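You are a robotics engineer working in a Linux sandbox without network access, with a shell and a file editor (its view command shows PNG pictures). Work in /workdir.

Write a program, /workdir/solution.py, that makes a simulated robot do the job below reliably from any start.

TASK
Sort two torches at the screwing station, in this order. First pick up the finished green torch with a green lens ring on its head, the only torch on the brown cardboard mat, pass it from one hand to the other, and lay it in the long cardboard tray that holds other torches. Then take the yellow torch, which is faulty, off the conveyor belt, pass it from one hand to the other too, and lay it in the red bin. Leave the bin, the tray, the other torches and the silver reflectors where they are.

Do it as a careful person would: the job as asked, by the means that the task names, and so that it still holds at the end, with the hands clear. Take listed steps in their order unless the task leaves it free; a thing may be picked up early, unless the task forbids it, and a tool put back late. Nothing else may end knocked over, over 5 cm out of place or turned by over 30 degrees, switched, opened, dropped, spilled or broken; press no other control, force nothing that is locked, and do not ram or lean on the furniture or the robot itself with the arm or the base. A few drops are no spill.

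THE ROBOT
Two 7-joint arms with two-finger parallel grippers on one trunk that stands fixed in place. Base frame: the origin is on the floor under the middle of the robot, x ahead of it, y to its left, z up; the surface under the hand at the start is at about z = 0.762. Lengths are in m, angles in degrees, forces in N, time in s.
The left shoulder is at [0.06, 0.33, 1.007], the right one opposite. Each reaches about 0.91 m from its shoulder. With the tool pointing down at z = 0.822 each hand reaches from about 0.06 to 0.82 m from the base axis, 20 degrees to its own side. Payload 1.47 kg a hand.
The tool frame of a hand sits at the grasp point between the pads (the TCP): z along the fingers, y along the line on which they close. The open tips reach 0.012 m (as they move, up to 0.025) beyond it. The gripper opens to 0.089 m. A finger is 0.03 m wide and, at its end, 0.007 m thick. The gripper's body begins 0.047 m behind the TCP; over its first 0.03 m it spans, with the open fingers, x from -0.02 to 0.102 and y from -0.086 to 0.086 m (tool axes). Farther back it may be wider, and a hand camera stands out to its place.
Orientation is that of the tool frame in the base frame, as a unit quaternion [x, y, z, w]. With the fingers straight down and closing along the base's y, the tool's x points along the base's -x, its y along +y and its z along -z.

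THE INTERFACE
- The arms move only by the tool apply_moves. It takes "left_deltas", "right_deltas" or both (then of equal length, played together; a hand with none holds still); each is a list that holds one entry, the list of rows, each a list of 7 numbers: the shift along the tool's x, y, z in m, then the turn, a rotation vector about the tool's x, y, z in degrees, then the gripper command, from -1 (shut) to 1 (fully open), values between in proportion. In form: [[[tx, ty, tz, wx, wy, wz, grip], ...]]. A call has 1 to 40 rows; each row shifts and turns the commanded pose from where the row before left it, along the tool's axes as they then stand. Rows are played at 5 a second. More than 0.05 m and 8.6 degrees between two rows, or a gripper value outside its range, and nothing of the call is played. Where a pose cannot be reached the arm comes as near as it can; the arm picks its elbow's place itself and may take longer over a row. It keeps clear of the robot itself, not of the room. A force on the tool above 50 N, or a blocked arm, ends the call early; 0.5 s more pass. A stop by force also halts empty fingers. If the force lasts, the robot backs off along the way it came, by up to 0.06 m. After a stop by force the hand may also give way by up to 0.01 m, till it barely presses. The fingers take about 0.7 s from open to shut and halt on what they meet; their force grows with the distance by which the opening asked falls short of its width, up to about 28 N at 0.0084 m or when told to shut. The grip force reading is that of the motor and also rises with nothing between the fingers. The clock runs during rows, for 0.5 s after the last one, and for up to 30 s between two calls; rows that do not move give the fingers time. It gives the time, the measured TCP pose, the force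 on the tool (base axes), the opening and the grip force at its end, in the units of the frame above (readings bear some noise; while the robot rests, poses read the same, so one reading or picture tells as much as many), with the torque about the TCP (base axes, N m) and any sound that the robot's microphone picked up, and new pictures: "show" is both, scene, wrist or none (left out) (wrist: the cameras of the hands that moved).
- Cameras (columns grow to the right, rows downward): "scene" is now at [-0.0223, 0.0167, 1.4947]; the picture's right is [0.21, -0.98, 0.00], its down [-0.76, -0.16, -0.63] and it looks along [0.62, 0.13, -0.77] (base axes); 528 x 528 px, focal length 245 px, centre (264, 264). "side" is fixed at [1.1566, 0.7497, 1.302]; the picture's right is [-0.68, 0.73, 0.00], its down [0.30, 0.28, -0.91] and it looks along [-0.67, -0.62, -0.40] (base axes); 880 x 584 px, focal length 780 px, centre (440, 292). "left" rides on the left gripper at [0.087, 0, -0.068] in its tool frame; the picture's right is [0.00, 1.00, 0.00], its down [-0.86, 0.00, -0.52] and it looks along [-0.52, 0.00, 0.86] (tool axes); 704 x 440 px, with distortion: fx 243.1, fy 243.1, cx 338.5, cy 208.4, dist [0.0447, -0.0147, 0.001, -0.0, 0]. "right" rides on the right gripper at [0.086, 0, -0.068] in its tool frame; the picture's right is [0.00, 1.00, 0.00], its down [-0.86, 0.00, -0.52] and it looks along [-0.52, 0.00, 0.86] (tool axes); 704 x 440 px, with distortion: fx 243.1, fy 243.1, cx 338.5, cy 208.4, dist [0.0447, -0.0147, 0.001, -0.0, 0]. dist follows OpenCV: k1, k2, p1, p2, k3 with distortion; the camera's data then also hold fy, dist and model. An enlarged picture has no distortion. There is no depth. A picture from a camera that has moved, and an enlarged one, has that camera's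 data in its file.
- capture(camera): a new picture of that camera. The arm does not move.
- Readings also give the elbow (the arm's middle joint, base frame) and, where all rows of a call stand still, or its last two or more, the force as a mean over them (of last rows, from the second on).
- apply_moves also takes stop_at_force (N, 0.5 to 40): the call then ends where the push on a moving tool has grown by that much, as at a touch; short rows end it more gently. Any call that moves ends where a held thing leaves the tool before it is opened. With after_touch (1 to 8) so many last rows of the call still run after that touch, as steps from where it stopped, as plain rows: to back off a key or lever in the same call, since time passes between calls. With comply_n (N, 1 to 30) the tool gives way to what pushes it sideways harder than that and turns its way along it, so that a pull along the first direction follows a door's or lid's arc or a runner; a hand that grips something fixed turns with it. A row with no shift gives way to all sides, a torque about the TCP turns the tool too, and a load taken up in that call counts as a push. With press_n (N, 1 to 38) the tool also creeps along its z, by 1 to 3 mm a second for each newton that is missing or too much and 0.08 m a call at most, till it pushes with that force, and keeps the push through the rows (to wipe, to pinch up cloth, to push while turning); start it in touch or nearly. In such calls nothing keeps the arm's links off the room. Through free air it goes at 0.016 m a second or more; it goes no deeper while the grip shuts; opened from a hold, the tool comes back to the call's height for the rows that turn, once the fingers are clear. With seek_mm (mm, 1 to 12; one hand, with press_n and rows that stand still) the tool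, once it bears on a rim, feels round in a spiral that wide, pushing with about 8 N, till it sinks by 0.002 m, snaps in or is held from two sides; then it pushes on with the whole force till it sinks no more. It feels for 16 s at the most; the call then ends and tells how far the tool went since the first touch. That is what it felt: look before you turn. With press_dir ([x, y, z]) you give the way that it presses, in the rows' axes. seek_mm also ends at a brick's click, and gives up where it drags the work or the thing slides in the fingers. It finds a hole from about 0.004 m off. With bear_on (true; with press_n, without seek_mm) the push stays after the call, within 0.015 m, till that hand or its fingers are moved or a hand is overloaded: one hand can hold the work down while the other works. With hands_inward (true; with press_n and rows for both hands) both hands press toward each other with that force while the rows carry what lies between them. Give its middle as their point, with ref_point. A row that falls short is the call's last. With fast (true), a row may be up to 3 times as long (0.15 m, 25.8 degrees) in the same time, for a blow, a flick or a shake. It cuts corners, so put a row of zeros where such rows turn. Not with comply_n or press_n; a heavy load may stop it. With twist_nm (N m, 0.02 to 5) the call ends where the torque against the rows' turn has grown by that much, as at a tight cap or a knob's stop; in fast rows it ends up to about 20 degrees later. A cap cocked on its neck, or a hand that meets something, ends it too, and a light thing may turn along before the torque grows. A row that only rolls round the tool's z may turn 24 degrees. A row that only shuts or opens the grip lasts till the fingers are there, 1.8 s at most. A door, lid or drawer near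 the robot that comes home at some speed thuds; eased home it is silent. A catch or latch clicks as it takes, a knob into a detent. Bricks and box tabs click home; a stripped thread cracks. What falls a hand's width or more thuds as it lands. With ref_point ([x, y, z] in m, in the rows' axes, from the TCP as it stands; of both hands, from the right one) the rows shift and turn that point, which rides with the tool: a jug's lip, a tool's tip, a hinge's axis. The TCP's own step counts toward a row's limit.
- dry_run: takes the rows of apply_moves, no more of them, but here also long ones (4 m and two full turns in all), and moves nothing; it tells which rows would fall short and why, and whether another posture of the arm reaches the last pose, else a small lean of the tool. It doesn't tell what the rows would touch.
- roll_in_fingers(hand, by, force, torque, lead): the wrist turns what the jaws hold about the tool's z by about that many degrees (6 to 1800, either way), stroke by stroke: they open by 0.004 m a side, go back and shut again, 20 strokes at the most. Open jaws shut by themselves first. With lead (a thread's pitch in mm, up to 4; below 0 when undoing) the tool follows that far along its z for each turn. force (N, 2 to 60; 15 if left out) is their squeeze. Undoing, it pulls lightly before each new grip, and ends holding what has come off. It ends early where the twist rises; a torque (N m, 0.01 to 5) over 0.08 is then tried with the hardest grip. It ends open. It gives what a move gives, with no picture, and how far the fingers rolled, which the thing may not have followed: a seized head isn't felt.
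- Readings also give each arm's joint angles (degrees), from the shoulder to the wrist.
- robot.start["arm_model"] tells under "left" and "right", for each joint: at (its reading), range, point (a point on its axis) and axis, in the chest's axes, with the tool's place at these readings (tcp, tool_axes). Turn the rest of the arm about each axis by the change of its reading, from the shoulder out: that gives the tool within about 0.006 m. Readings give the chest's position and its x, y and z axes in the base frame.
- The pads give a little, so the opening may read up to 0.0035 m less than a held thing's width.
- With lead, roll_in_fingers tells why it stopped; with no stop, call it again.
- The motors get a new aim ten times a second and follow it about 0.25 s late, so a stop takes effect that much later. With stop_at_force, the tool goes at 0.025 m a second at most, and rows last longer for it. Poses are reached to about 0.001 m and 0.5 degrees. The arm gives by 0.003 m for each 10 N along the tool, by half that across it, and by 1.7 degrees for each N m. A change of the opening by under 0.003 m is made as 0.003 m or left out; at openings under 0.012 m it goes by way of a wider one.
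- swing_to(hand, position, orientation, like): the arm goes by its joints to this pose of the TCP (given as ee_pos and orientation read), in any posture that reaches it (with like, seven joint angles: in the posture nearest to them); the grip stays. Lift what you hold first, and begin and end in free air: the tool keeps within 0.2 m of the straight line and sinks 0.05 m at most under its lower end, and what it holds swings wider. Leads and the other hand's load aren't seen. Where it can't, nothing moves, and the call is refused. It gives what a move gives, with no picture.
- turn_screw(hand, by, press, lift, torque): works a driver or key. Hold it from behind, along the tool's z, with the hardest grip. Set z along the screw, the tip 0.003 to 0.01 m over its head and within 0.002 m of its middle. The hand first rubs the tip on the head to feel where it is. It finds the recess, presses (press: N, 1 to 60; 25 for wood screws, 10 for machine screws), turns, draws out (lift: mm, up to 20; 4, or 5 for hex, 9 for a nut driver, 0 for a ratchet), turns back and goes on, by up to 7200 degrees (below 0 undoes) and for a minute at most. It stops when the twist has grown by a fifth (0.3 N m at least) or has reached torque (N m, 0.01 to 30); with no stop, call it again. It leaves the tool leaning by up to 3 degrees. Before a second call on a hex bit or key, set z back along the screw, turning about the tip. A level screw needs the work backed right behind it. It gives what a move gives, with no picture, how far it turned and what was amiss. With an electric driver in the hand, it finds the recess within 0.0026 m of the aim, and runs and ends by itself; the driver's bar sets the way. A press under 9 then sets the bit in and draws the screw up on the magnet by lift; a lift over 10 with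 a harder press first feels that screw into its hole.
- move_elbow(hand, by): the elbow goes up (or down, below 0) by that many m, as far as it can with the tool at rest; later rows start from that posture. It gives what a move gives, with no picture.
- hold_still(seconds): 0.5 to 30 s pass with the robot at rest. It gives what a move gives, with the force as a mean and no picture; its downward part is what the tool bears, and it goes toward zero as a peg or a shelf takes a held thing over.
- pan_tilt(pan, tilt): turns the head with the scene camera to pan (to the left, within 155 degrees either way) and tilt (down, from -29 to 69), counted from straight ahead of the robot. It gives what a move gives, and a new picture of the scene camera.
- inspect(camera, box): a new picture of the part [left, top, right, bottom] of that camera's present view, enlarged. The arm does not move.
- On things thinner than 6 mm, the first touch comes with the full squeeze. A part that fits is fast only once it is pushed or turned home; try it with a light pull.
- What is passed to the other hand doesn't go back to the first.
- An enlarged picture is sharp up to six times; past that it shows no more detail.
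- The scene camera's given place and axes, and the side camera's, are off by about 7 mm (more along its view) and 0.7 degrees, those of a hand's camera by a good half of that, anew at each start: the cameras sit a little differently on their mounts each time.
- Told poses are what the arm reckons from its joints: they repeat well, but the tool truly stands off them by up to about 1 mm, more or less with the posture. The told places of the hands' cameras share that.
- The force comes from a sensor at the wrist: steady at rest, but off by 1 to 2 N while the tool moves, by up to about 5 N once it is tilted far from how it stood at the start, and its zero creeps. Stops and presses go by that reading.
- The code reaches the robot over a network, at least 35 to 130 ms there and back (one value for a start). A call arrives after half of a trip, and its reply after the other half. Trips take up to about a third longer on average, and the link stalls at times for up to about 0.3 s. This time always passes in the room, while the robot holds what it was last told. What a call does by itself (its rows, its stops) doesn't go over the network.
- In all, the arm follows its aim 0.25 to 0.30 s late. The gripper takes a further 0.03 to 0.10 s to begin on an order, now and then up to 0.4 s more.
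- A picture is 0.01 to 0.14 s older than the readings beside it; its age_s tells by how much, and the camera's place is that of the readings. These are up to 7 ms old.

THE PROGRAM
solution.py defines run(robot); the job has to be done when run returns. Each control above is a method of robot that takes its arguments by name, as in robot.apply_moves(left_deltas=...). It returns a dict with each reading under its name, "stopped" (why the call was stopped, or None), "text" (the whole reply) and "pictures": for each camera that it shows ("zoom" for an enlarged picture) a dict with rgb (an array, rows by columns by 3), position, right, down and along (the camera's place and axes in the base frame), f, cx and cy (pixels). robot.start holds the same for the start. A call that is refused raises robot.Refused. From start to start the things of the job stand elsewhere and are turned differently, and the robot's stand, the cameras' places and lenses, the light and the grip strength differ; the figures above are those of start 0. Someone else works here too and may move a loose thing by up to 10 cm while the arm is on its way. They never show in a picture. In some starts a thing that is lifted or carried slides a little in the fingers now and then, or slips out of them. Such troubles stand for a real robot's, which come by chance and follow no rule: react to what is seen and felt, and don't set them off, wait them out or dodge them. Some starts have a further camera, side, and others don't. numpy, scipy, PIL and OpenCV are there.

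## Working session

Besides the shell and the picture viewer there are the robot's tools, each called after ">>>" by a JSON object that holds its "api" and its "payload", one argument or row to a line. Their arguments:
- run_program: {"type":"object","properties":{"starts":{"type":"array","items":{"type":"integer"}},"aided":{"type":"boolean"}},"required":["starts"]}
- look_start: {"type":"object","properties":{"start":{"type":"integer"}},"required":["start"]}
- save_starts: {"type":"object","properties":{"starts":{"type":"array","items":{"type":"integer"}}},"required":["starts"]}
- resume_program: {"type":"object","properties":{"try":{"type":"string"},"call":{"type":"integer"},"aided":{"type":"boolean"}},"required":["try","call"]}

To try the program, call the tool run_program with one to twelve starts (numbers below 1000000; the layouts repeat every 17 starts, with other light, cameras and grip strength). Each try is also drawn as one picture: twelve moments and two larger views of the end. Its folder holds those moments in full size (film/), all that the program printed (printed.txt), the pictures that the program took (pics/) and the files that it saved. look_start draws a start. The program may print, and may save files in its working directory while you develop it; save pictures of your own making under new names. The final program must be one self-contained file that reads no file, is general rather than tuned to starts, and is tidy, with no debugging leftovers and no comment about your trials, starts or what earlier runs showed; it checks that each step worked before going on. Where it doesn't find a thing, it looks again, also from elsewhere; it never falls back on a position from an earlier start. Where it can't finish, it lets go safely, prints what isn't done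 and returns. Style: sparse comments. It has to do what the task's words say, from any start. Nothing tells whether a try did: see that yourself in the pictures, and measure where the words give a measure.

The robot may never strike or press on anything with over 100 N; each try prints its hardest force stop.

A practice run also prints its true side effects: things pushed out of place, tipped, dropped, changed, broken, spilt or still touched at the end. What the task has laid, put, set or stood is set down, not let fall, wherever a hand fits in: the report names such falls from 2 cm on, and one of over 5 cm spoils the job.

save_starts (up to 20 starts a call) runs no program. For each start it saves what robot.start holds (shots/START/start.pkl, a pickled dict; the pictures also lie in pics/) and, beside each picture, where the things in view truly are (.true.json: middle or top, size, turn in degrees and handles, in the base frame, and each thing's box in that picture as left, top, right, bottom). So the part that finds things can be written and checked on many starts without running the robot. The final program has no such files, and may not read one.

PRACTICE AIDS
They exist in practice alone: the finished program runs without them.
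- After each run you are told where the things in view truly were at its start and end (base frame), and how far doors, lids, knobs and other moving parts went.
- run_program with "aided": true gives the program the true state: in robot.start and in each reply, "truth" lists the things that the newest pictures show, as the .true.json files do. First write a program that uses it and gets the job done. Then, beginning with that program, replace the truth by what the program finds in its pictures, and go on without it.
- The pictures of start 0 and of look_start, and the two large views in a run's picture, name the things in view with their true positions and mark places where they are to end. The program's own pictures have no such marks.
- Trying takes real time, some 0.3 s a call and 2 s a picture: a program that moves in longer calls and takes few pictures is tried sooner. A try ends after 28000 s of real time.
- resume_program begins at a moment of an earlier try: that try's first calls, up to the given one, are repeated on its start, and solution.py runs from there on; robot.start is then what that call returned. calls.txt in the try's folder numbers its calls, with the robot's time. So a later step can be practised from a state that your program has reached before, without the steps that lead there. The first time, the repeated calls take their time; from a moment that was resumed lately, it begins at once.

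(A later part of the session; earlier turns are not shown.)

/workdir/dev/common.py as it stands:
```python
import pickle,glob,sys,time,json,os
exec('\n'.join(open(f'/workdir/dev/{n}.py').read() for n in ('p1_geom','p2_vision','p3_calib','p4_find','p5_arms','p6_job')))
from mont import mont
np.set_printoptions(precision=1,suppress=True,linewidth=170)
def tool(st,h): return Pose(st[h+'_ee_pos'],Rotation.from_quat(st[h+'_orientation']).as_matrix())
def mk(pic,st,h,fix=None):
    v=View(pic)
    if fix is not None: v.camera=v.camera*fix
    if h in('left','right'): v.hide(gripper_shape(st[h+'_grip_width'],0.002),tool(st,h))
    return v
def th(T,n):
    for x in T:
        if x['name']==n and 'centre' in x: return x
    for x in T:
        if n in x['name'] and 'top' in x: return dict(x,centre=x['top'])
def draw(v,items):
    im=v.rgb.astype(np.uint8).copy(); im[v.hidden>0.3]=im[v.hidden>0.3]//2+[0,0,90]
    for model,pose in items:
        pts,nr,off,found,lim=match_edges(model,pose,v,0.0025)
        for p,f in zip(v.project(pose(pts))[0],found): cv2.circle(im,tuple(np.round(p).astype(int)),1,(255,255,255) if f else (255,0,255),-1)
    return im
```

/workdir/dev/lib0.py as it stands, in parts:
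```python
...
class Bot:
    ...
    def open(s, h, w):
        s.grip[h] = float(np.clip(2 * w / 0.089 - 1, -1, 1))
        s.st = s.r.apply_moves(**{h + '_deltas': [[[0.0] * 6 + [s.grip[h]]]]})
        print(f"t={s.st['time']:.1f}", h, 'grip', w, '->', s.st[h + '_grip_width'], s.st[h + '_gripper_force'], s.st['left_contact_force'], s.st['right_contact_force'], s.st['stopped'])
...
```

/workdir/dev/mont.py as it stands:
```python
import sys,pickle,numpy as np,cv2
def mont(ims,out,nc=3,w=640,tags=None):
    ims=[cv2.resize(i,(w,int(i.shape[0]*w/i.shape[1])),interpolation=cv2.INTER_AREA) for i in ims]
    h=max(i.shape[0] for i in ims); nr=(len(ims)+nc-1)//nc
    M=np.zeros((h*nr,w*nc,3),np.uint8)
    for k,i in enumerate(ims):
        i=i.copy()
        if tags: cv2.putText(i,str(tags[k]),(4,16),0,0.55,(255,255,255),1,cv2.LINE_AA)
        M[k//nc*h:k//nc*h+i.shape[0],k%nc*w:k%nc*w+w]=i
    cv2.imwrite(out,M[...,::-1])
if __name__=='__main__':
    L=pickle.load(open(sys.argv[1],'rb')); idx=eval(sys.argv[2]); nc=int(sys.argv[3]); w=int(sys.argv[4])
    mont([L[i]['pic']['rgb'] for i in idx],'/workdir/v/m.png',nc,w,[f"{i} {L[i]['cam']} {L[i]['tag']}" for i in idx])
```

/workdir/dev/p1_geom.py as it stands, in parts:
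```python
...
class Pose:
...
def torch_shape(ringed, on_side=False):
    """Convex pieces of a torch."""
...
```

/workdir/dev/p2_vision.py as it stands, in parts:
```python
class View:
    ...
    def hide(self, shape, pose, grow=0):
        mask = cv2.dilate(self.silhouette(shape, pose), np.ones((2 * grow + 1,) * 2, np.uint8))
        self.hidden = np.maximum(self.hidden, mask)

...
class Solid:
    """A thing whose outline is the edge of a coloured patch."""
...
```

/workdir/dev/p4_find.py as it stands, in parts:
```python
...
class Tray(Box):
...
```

```bash
cd /workdir; grep -v ' pic ' runs/006_start4072/log.txt | sed -n '/^#33/,/^#50/p' | cut -c1-170; echo; grep -v ' pic ' runs/006_start8156/log.txt | sed -n '/^#33/,/^#50/p' | cut -c1-330;  echo; grep -v ' pic ' runs/006_start5093/log.txt | grep ' r \[' | cut -c1-100; for d in runs/006*; do echo $d $(grep 'hold ' $d/log.txt | grep -v '^#' | sed 's/np.float64//g' | python3 -c "
import sys,re
for l in sys.stdin:
    n=[float(x) for x in re.findall(r'-?\d+\.\d*',l)]; print(f'{n[0]*1000:.0f},{n[3]*1000:.0f},{n[4]:.0f}',end='  ')
"); done
```

```text
#33 t=39.9 14 l [0.459 0.161 0.95 ] [ 31  -9  -7 131  -4  53  28] w 0.0429 F [-0.1, 0.0, 0.0] 
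    hold left [np.float64(0.008), array([-0.   ,  0.   ,  0.011]), np.float64(-0.932), np.float64(1.0)] [0.452 0.16  0.938] yaw 2
    follow tray True [0.448 0.247 0.762] yaw 2 share (np.float64(0.6463878326996197), 263)
#36 t=41.2 2 l [0.457 0.159 0.879] [ 31  -2  -7 136  -3  43  28] w 0.0429 F [0.1, -0.1, -0.1] 
    hold left [np.float64(0.008), array([-0.   ,  0.   ,  0.011]), np.float64(-0.839), np.float64(1.0)] [0.45  0.159 0.867] yaw 2
    follow tray False [0.448 0.247 0.762] yaw 2 share (np.float64(0.3150684931506849), 73)
    find tray True [0.451 0.256 0.762] yaw 1 share (np.float64(0.58), 100)
#40 t=43.6 5 l [0.459 0.204 0.95 ] [ 32 -12 -14 133  -5  55  23] w 0.0429 F [0.3, -0.1, -0.1] 
    hold left [np.float64(0.008), array([-0.   ,  0.   ,  0.011]), np.float64(-1.019), np.float64(1.0)] [0.452 0.204 0.938] yaw 1
    follow tray True [0.448 0.248 0.762] yaw 2 share (np.float64(0.6732673267326733), 303)
#43 t=44.8 2 l [0.457 0.196 0.88 ] [ 32  -5 -13 139  -4  42  24] w 0.0429 F [-0.1, 0.1, 0.1] 
    hold left [np.float64(0.008), array([-0.   ,  0.   ,  0.011]), np.float64(-0.763), np.float64(1.0)] [0.449 0.196 0.868] yaw 2
    follow tray True [0.448 0.246 0.762] yaw 2 share (np.float64(0.6050955414012739), 157)
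#46 t=45.8 1 l [0.456 0.195 0.875] [ 32  -4 -13 139  -4  41  24] w 0.0429 F [0.0, 0.1, 0.2] 
#47 t=49.7 19 l [0.457 0.194 0.801] [ 32   6 -12 142  -1  28  22] w 0.0429 F [0.0, 0.1, 0.0] stopped in row 17 (left hand): the force on the tool changed by as much as wa
#48 t=50.7 1 l [0.457 0.194 0.801] [ 32   6 -12 142  -1  28  22] w 0.0548 F [0.1, 0.1, -0.2] 
#49 t=52.5 6 l [0.456 0.195 0.951] [ 31 -12 -11 133  -5  55  25] w 0.0548 F [0.2, 0.3, -0.2] 
#50 t=54.5 5 l [0.39  0.195 0.97 ] [ 28 -37  -2 156 -16  42  37] w 0.0888 F [-0.3, 0.1, 0.4] 

#33 t=41.9 14 l [0.357 0.16  0.951] [ 50 -28 -17 146 -13  58  43] w 0.0428 F [0.3, 0.1, -0.3] 
    hold left [np.float64(0.008), array([-0.   ,  0.   ,  0.011]), np.float64(-1.023), np.float64(1.0)] [0.349 0.16  0.939] yaw 2
    follow tray True [0.347 0.246 0.762] yaw 2 share (np.float64(0.6518518518518519), 270)
#36 t=43.2 2 l [0.358 0.158 0.88 ] [ 52 -21 -21 153 -14  44  43] w 0.0428 F [0.5, 0.1, -0.3] 
    hold left [np.float64(0.009), array([-0.   ,  0.   ,  0.011]), np.float64(-1.034), np.float64(1.0)] [0.35  0.158 0.868] yaw 2
    follow tray True [0.348 0.216 0.762] yaw 2 share (np.float64(0.5692307692307692), 195)
#39 t=44.5 2 l [0.358 0.164 0.95 ] [ 50 -28 -19 146 -13  59  42] w 0.0428 F [0.4, 0.1, 0.1] 
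    hold left [np.float64(0.009), array([-0.   ,  0.   ,  0.011]), np.float64(-1.162), np.float64(1.0)] [0.35  0.164 0.938] yaw 1
    follow tray True [0.347 0.246 0.762] yaw 2 share (np.float64(0.628158844765343), 277)
#42 t=46.2 4 l [0.356 0.195 0.88 ] [ 48 -25 -24 156 -16  46  40] w 0.0428 F [0.4, 0.0, 0.1] 
    hold left [np.float64(0.009), array([-0.   ,  0.   ,  0.011]), np.float64(-1.307), np.float64(1.0)] [0.348 0.194 0.868] yaw 2
    follow tray True [0.349 0.246 0.762] yaw 1 share (np.float64(0.5054945054945055), 91)
#45 t=47.5 1 l [0.359 0.194 0.875] [ 49 -24 -24 156 -16  44  39] w 0.0428 F [0.6, 0.2, -0.3] 
#46 t=51.4 19 l [0.359 0.194 0.8  ] [ 50 -10 -26 160 -14  26  37] w 0.0428 F [0.5, 0.5, 0.1] stopped in row 17 (left hand): the force on the tool changed by as much as was asked; the commanded pose now lies on the row's line, as far along as the tool got
#47 t=52.4 1 l [0.359 0.193 0.802] [ 50 -10 -27 160 -13  27  36] w 0.0548 F [0.3, 0.4, -0.1] 
#48 t=54.3 6 l [0.358 0.194 0.95 ] [ 48 -32 -21 148 -14  60  38] w 0.0548 F [0.7, 0.6, -0.3] 
#49 t=56.3 5 l [0.29  0.193 0.97 ] [ 45 -60  -3 166 -21  60  52] w 0.0888 F [1.1, -0.4, -0.3] 
    follow green torch True [0.35  0.194 0.791] yaw 1 share (np.float64(0.963963963963964), 111)
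#51 t=58.5 7 l [0.421 0.22  1.059] [ 47 -32 -22 132 -18  68  32] w 0.0888 F [0.4, 0.2, -0.1] 
    find yellow torch True [0.714 0.068 0.785] yaw 7 share (np.float64(1.0), 23)
#53 t=61.9 10 l [0.653 0.068 0.968] [ 47  23 -25  96   0  43  26] w 0.0888 F [0.9, -0.2, -0.1] 
    follow yellow torch True [0.726 0.055 0.784] yaw 7 share (np.float64(1.0), 107)
#55 t=64.6 7 l [0.68  0.051 0.863] [ 37  46 -19  71  12  61  26] w 0.06 F [0.5, 0.2, -0.4] 
    follow yellow torch True [0.727 0.056 0.783] yaw 7 share (np.float64(1.0), 144)
#57 t=65.6 1 l [0.681 0.051 0.852] [ 37  47 -18  71  12  60  26] w 0.06 F [0.6, -0.3, 0.0] 
#58 t=68.8 13 l [0.682 0.05  0.79 ] [ 36  52 -17  72  13  54  25] w 0.06 F [0.5, 0.1, 0.2] 
#60 t=70.8 1 l [0.682 0.051 0.791] [ 36  52 -17  73  13  54  25] w 0.0416 F [0.5, 0.1, -0.1] 
#61 t=73.0 7 l [0.681 0.051 0.949] [ 35  44 -18  59  10  74  27] w 0.0416 F [0.3, 0.3, -1.2] 
#62 t=78.2 22 l [ 0.441 -0.025  0.989] [ 43   9 -26 137 106  83 -55] w 0.0416 F [-0.7, 0.2, -0.3] 
#62 t=78.2 22 r [ 0.48  -0.205  0.99 ] [ 15  18 -35 127  80 110 -56] w 0.0704 F [-0.2, 0.3, -0.2] 
    hold left [np.float64(-0.044), array([-0.   ,  0.   ,  0.014]), np.float64(0.655), np.float64(1.0)] [ 0.485 -0.039  0.989] yaw -1
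#65 t=79.3 1 r [ 0.492 -0.171  0.989] [ 18  18 -33 128  85 106 -55] w 0.0704 F [-0.1, 0.1, -0.2] 
    hold left [np.float64(-0.045), array([-0.   ,  0.   ,  0.014]), np.float64(0.505), np.float64(1.0)] [ 0.485 -0.039  0.989] yaw -1
#68 t=80.5 2 r [ 0.493 -0.101  0.989] [ 23  15 -27 130  92  98 -54] w 0.0704 F [-0.4, 0.2, 0.3] 
    hold left [np.float64(-0.044), array([-0.   ,  0.   ,  0.014]), np.float64(0.421), np.float64(1.0)] [ 0.484 -0.039  0.989] yaw -0
#71 t=83.4 10 r [ 0.493 -0.051  0.989] [ 27  15 -23 130  98  92 -53] w 0.0704 F [-0.3, 0.1, 0.0] 
#72 t=85.2 1 r [ 0.492 -0.05   0.99 ] [ 27  15 -23 130  98  92 -53] w 0.0428 F [-0.3, 0.7, 0.0] 
#73 t=86.5 1 l [ 0.44  -0.025  0.989] [ 43   9 -26 137 106  83 -55] w 0.0696 F [-0.5, 0.0, 1.0] 
#74 t=90.1 15 l [0.42  0.221 1.059] [ 16 -30   3 133  -2  65  19] w 0.0696 F [1.0, 0.0, -0.5] 
#75 t=93.7 14 r [ 0.31  -0.188  0.949] [ 13 -42  17 155   9  62  34] w 0.0428 F [-0.2, -0.4, 0.0] 
    hold right [np.float64(0.01), array([-0.   ,  0.   ,  0.012]), np.float64(-0.672), np.float64(1.0)] [ 0.302 -0.186  0.936] yaw -12
    follow red bin True [ 0.303 -0.188  0.762] yaw -12 share (np.float64(1.0), 54)
#78 t=94.9 2 r [ 0.311 -0.189  0.881] [ 13 -35  19 162  11  48  35] w 0.0428 F [-0.3, -0.4, 0.2] 
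    hold right [np.float64(0.009), array([0.   , 0.   , 0.012]), np.float64(-0.662), np.float64(1.0)] [ 0.303 -0.188  0.868] yaw -12
    follow red bin True [ 0.302 -0.188  0.762] yaw -12 share (np.float64(1.0), 166)
#81 t=96.0 1 r [ 0.311 -0.19   0.875] [ 13 -34  19 163  11  47  34] w 0.0428 F [0.1, -0.3, 0.0] 
#82 t=100.0 19 r [ 0.312 -0.189  0.801] [ 11 -19  24 168   9  27  37] w 0.0428 F [-0.1, 0.2, 0.2] stopped in row 17 (right hand): the force on the tool changed by as much as was asked; the commanded pose now lies on the row's line, as far along as the tool got
#83 t=101.1 1 r [ 0.311 -0.19   0.801] [ 11 -19  24 168  10  27  37] w 0.0552 F [0.0, -0.1, -0.1] 
#84 t=102.9 6 r [ 0.311 -0.191  0.951] [ 13 -41  16 154   9  63  34] w 0.0552 F [-0.2, -0.4, 0.4] 
#85 t=104.7 5 r [ 0.243 -0.187  0.97 ] [ 27 -75  22 168  10  67  34] w 0.0888 F [0.0, 0.0, -0.1] 
    follow yellow torch True [ 0.304 -0.187  0.789] yaw -12 share (np.float64(0.9622641509433962), 106)
#87 t=107.1 8 r [ 0.42 -0.22  1.06] [ 10 -30   7 132   0  66  17] w 0.0888 F [0.0, -0.2, 0.0] 

#3 t=5.5 24 r [ 0.42  -0.219  1.06 ] [-130   33  156  132  -20   69   34] w 0.0888 F [-0.5, -0.7, -0
#11 t=10.5 8 r [ 0.357 -0.037  0.97 ] [-98  22 152 140 -36  52  75] w 0.0888 F [-0.5, -1.6, -1.0] 
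#13 t=13.2 7 r [ 0.381 -0.036  0.865] [-87  -3 130 133   3  45  40] w 0.06 F [-0.1, -0.3, 0.3] 
#15 t=14.0 1 r [ 0.378 -0.036  0.853] [-87  -4 130 134   5  43  39] w 0.06 F [0.2, -0.1, 0.2] 
#16 t=17.0 12 r [ 0.378 -0.035  0.795] [-94 -14 138 136  17  34  30] w 0.06 F [-0.2, -0.2, 0.0] 
#18 t=18.6 1 r [ 0.377 -0.035  0.795] [-94 -14 138 136  17  34  30] w 0.0411 F [-0.3, 0.0, 0.1] 
#19 t=20.6 7 r [ 0.377 -0.035  0.95 ] [-90   8 135 126  -6  60  48] w 0.0411 F [0.0, -0.1, -1.7] 
#20 t=24.3 16 r [ 0.44  -0.035  0.99 ] [-71  74  92 144  43  21 -34] w 0.0411 F [2.6, -2.4, 1.9] 
#31 t=32.2 1 r [ 0.441 -0.035  0.99 ] [-71  74  92 144  43  21 -34] w 0.0705 F [2.7, -2.3, 3.4] 
#32 t=35.8 15 r [ 0.42 -0.22  1.06] [-133   32  158  132  -18   68   33] w 0.0705 F [-0.4, -1.1, -1.
#56 t=71.2 23 r [ 0.48  -0.216  0.991] [-96  74  87 138  22  46 -19] w 0.0705 F [2.5, -3.1, 3.1] 
#59 t=72.2 1 r [ 0.48  -0.191  0.99 ] [-94  74  88 141  24  40 -20] w 0.0705 F [2.5, -2.9, 2.8] 
#62 t=74.1 2 r [ 0.486 -0.121  0.991] [-83  78  90 142  28  27 -23] w 0.0705 F [2.3, -2.9, 3.0] 
#65 t=77.4 11 r [ 0.492 -0.072  0.989] [-74  80  90 141  29  18 -24] w 0.0705 F [2.4, -2.9, 3.1] 
#66 t=79.9 1 r [ 0.492 -0.072  0.989] [-74  80  90 141  29  18 -24] w 0.0432 F [3.1, -3.3, 3.0] 
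#69 t=88.0 14 r [ 0.457 -0.165  0.951] [-108   15  134  132  -15   54   26] w 0.0432 F [-0.4, -0.4, 
#72 t=89.4 2 r [ 0.457 -0.164  0.886] [-103    6  126  136   -7   44   20] w 0.0432 F [-0.5, -0.3, -
#75 t=90.3 1 r [ 0.457 -0.162  0.881] [-103    5  126  136   -7   43   20] w 0.0432 F [-0.2, -0.6, 0
#76 t=94.2 19 r [ 0.457 -0.163  0.806] [-108  -10  132  140   13   30    5] w 0.0432 F [-0.7, -0.6, 
#77 t=95.2 1 r [ 0.458 -0.163  0.806] [-108  -10  132  140   13   30    5] w 0.0552 F [-0.2, -0.4, -
#78 t=97.0 6 r [ 0.457 -0.164  0.951] [-105   14  131  130  -14   56   25] w 0.0552 F [-0.4, -0.5, -
#79 t=98.9 5 r [ 0.39  -0.164  0.969] [-119   37  154  152  -38   50   59] w 0.0888 F [-0.9, -1.9, -
#81 t=100.6 5 r [ 0.42  -0.22   1.059] [-117   36  147  131  -27   72   40] w 0.0888 F [-0.7, -1.1, 
runs/006_start1009 -46,13,-5 -46,12,-5 -46,12,-5 8,14,-5 8,14,-5 -45,18,11 -46,18,11 -43,19,10 9,18,-7 10,18,-7
runs/006_start2030 -46,11,-5 -46,11,-5 -45,11,-6 9,12,-2 9,12,-2 -46,14,17 -46,14,16 -45,15,16 8,13,-2 8,13,-2
runs/006_start3051 -46,11,-5 -47,12,-6 -44,8,-2 7,12,2 8,12,1 -44,14,1 -44,15,1 -43,15,1 7,15,-1 7,15,-1
runs/006_start4072 -47,12,-5 -47,13,-5 -46,13,-5 8,11,-1 8,11,-1 8,11,-1 8,11,-1 -47,16,21 -45,18,20 -45,18,19 8,13,-2 8,12,-2
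runs/006_start5093 -45,15,-5 -45,15,-6 -45,15,-6 7,15,-2 8,15,-2 -46,18,11 -46,18,11 -45,18,11 10,18,-1 10,18,-1
runs/006_start6114 -46,14,-5 -46,15,-5 -42,9,-0 2,13,4 3,12,4 -48,18,12 -49,17,12 -55,13,14 17,14,2 18,14,2
runs/006_start7135 -47,13,-4 -48,12,-5 -47,13,-5 8,14,-1 8,14,-1 -47,14,11 -48,14,11 -44,16,10 9,16,-0 9,16,-1
runs/006_start8156 -46,11,-5 -46,12,-5 -45,12,-5 8,11,-1 9,11,-1 9,11,-1 9,11,-1 -44,14,1 -45,14,1 -44,14,0 10,12,-1 9,12,-1
```

```bash
cd /workdir/dev; cat >> common.py <<'E'
def load(run): return pickle.load(open(glob.glob(f'/workdir/runs/{run}/log.pkl')[-1],'rb'))
def lview(e):
    h=e['cam']; return mk(e['pic'],e['st'],h,Pose(*e['fix'][h]) if h in e['fix'] else None)
def held(e):
    for h,l in e['load'].items():
        if l: return h,tool(e['st'],h)*Pose(*l)
    return None,None
E
cat > t_a.py <<'E'
from common import *
L=load('006_start6114'); print([(i,e['cam'][0],e['tag'].split('/')[-1]) for i,e in enumerate(L)])
G=Solid(torch_shape(True),'plastic'); Y=Solid(torch_shape(False),'plastic')
ims=[];tags=[]
idx=[i for i,e in enumerate(L) if 'hand_over' in e['tag']]
for i in idx:
    e=L[i]; first=L[idx[2] if i<=idx[5] else idx[8]]
    h,P=held(first); ims.append(draw(lview(e),[(G if i<=idx[5] else Y,P)])); tags.append(i)
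ims=[ims[k] for k in (0,1,5,6,7,11)]
for r in ('006_start4072','006_start8156'):
    L=load(r); i=[i for i,e in enumerate(L) if e['tag'].endswith('lay/picture') or e['tag'].endswith('lay/look/picture')]
    i=[i for i,e in enumerate(L) if 'lay' in e['tag'] and 'measure' not in e['tag']]
    for k in i[:2] if r.endswith('4072') else i[1:2]:
        e=L[k]; v=lview(e); v.hide(G.shape,held(e)[1],8); ims.append(draw(v,[(Tray(),Pose(*e['poses']['tray']))]))
mont(ims,'/workdir/v/m.png',3,640)
E
python3 t_a.py
```

```text
[(0, 'l', 'prepare'), (1, 'r', 'prepare'), (2, 'l', 'prepare'), (3, 'r', 'prepare'), (4, 's', 'locate'), (5, 'l', 'survey'), (6, 's', 'locate'), (7, 'r', 'survey'), (8, 's', 'locate'), (9, 'r', 'see_torch'), (10, 'r', 'see_torch'), (11, 'r', 'pick'), (12, 'r', 'measure_hold'), (13, 'l', 'measure_hold'), (14, 'r', 'measure_hold'), (15, 'l', 'measure_hold'), (16, 'r', 'measure_hold'), (17, 'l', 'measure_hold'), (18, 'l', 'measure_hold'), (19, 'l', 'lay'), (20, 'l', 'measure_hold'), (21, 'l', 'lay'), (22, 'l', 'see_torch'), (23, 's', 'locate'), (24, 'l', 'see_torch'), (25, 'l', 'see_torch'), (26, 'l', 'pick'), (27, 'l', 'measure_hold'), (28, 'r', 'measure_hold'), (29, 'l', 'measure_hold'), (30, 'r', 'measure_hold'), (31, 'l', 'measure_hold'), (32, 'r', 'measure_hold'), (33, 'r', 'measure_hold'), (34, 'r', 'lay'), (35, 'r', 'measure_hold'), (36, 'r', 'lay'), (37, 'r', 'see_torch')]
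```

View /workdir/v/m.png

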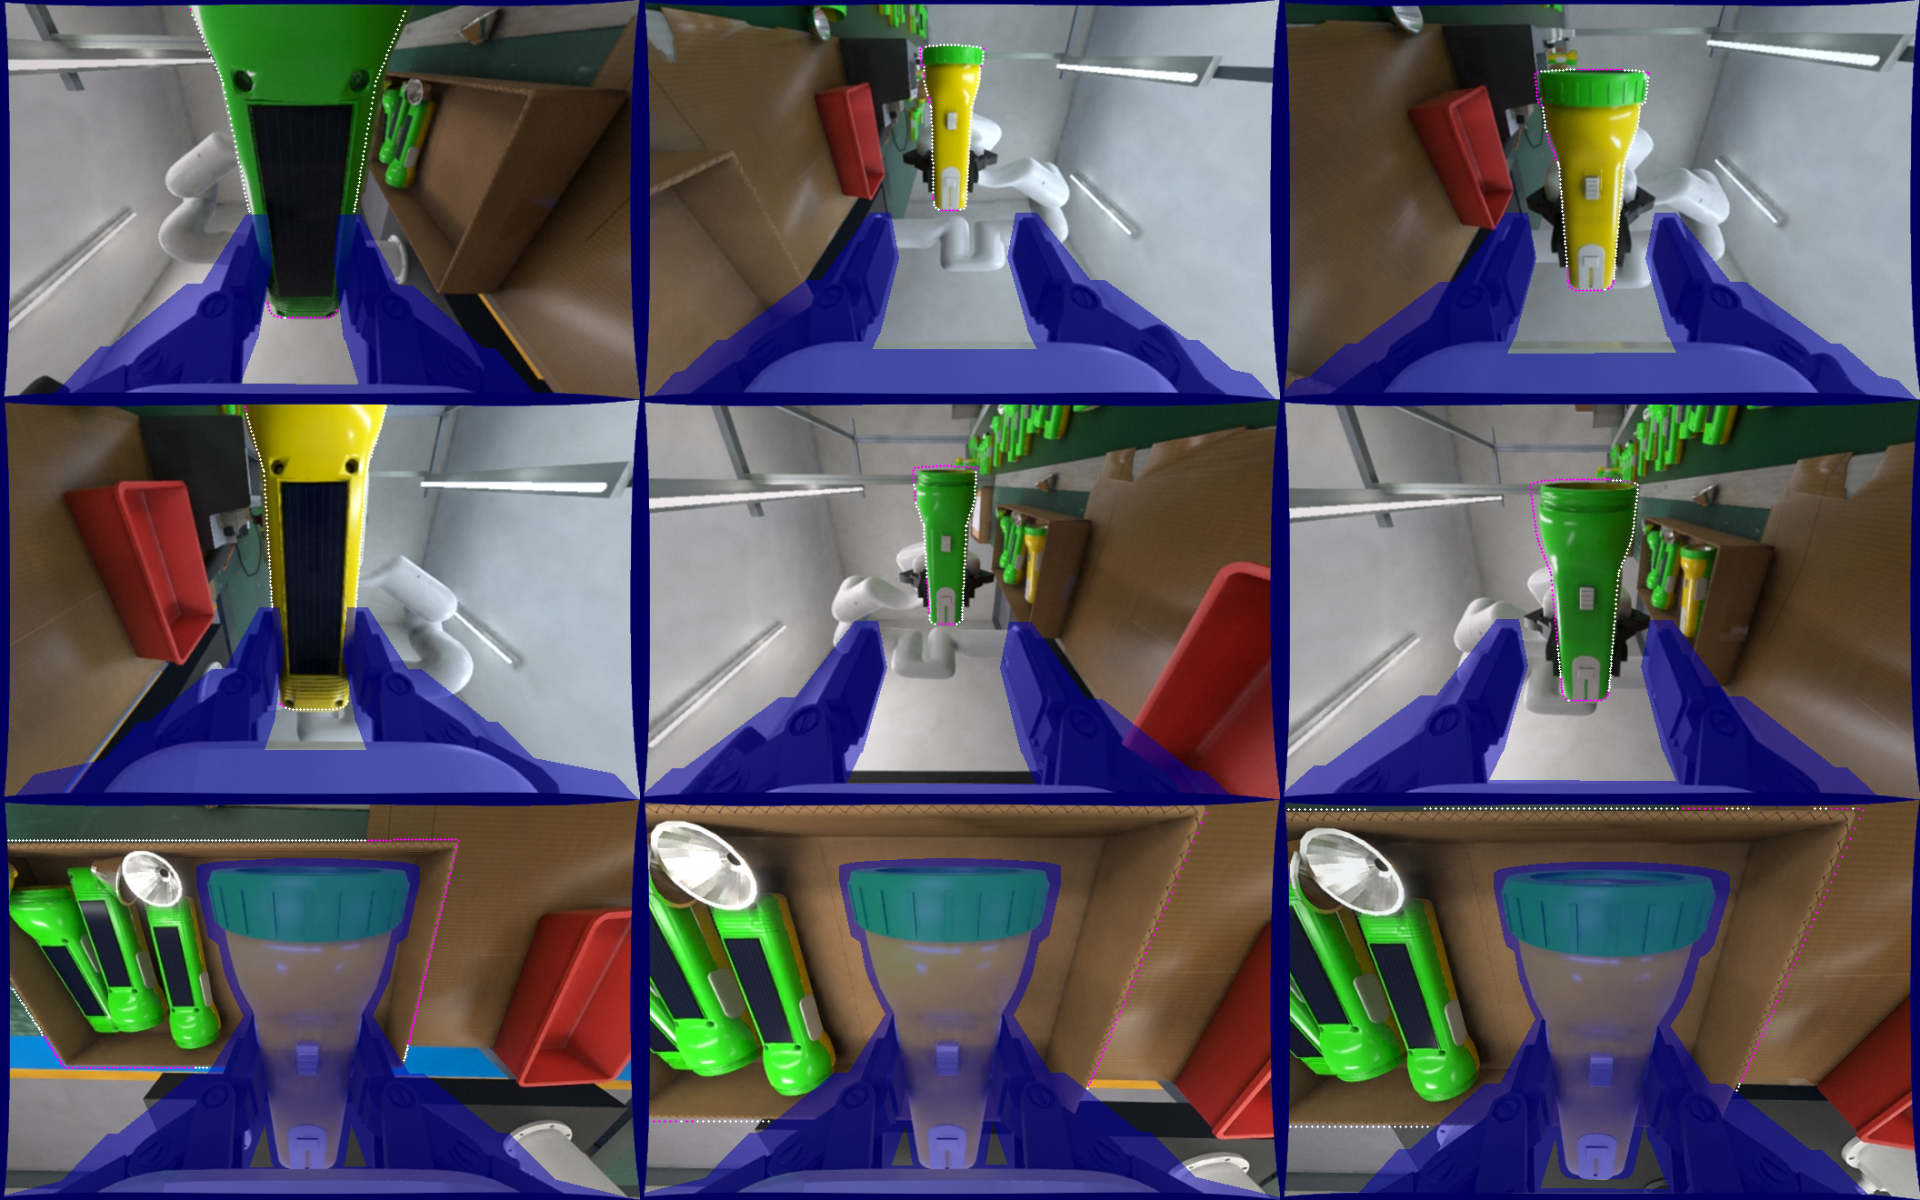

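```bash
cd /workdir/dev; python3 - <<'E'
from common import *
for d in sorted(glob.glob('/workdir/shots/*'),key=lambda s:int(s.split('/')[-1]))[:17]:
    st=pickle.load(open(d+'/start.pkl','rb'))
    print(d.split('/')[-1],*[np.round(st[h+'_joint angles']).astype(int) for h in('left','right')])
print([ (d.split('/')[-1]) for d in glob.glob('/workdir/shots/*') if any(abs(pickle.load(open(d+'/start.pkl','rb'))[h+'_joint angles'][2])>90 for h in('left','right'))])
L=load('006_start5093'); st=L[0]['st']; print(st['right_joint angles'],st['right_ee_pos'],st['right_elbow'],st['right_orientation'])
E
```

```text
0 [  69  -22  -48  116  -16   80 -153] [  82  -24  -50  120  -19   76 -140]
1 [  40  -11  -13  119   -3   72 -152] [ -63   34   91  104  -35   79 -144]
2 [  39  -16  -14  122   -4   73 -154] [  81  -28  -49  124  -22   76 -139]
3 [  27   -7    2  112    0   74 -151] [  76  -40  -45  127  -27   84 -138]
4 [  61  -30  -24  122  -12   86 -139] [  84  -26  -48  114  -19   84 -140]
5 [  39  -16  -15  125   -4   70 -154] [  59  -25  -21  119   -9   84 -139]
6 [  39  -17  -15  124   -4   72 -154] [  62  -22  -23  119   -8   82 -138]
7 [  92  -28  -67  119  -27   74 -145] [  83  -22  -50  119  -17   76 -140]
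8 [  61  -24  -23  119   -9   84 -139] [  82  -30  -49  121  -22   80 -138]
9 [  36  -23  -15  120   -6   83 -157] [  82  -27  -51  126  -22   73 -139]
10 [  40  -13  -13  116   -3   76 -152] [  90  -33  -62  124  -30   76 -140]
11 [  53  -27  -17  120   -8   86 -142] [  83  -28  -49  119  -21   82 -139]
12 [  39  -17  -14  118   -4   78 -154] [  83  -21  -52  123  -18   71 -141]
13 [  46  -10  -17  115   -3   75 -150] [  83  -20  -50  118  -15   76 -141]
14 [  39  -16  -15  125   -4   71 -154] [  82  -31  -49  122  -23   80 -138]
15 [  61  -21  -22  117   -8   82 -138] [  81  -29  -50  125  -22   75 -139]
16 [  61  -24  -22  117   -9   85 -139] [  83  -22  -50  121  -18   75 -140]
['1']
[-74.9, 24.6, 96.4, 111.7, -25.7, 73.0, -149.7] [0.5243, -0.2451, 0.9957] [0.141, -0.4291, 1.2759] [0.001, 1.0, -0.001, 0.0]
```

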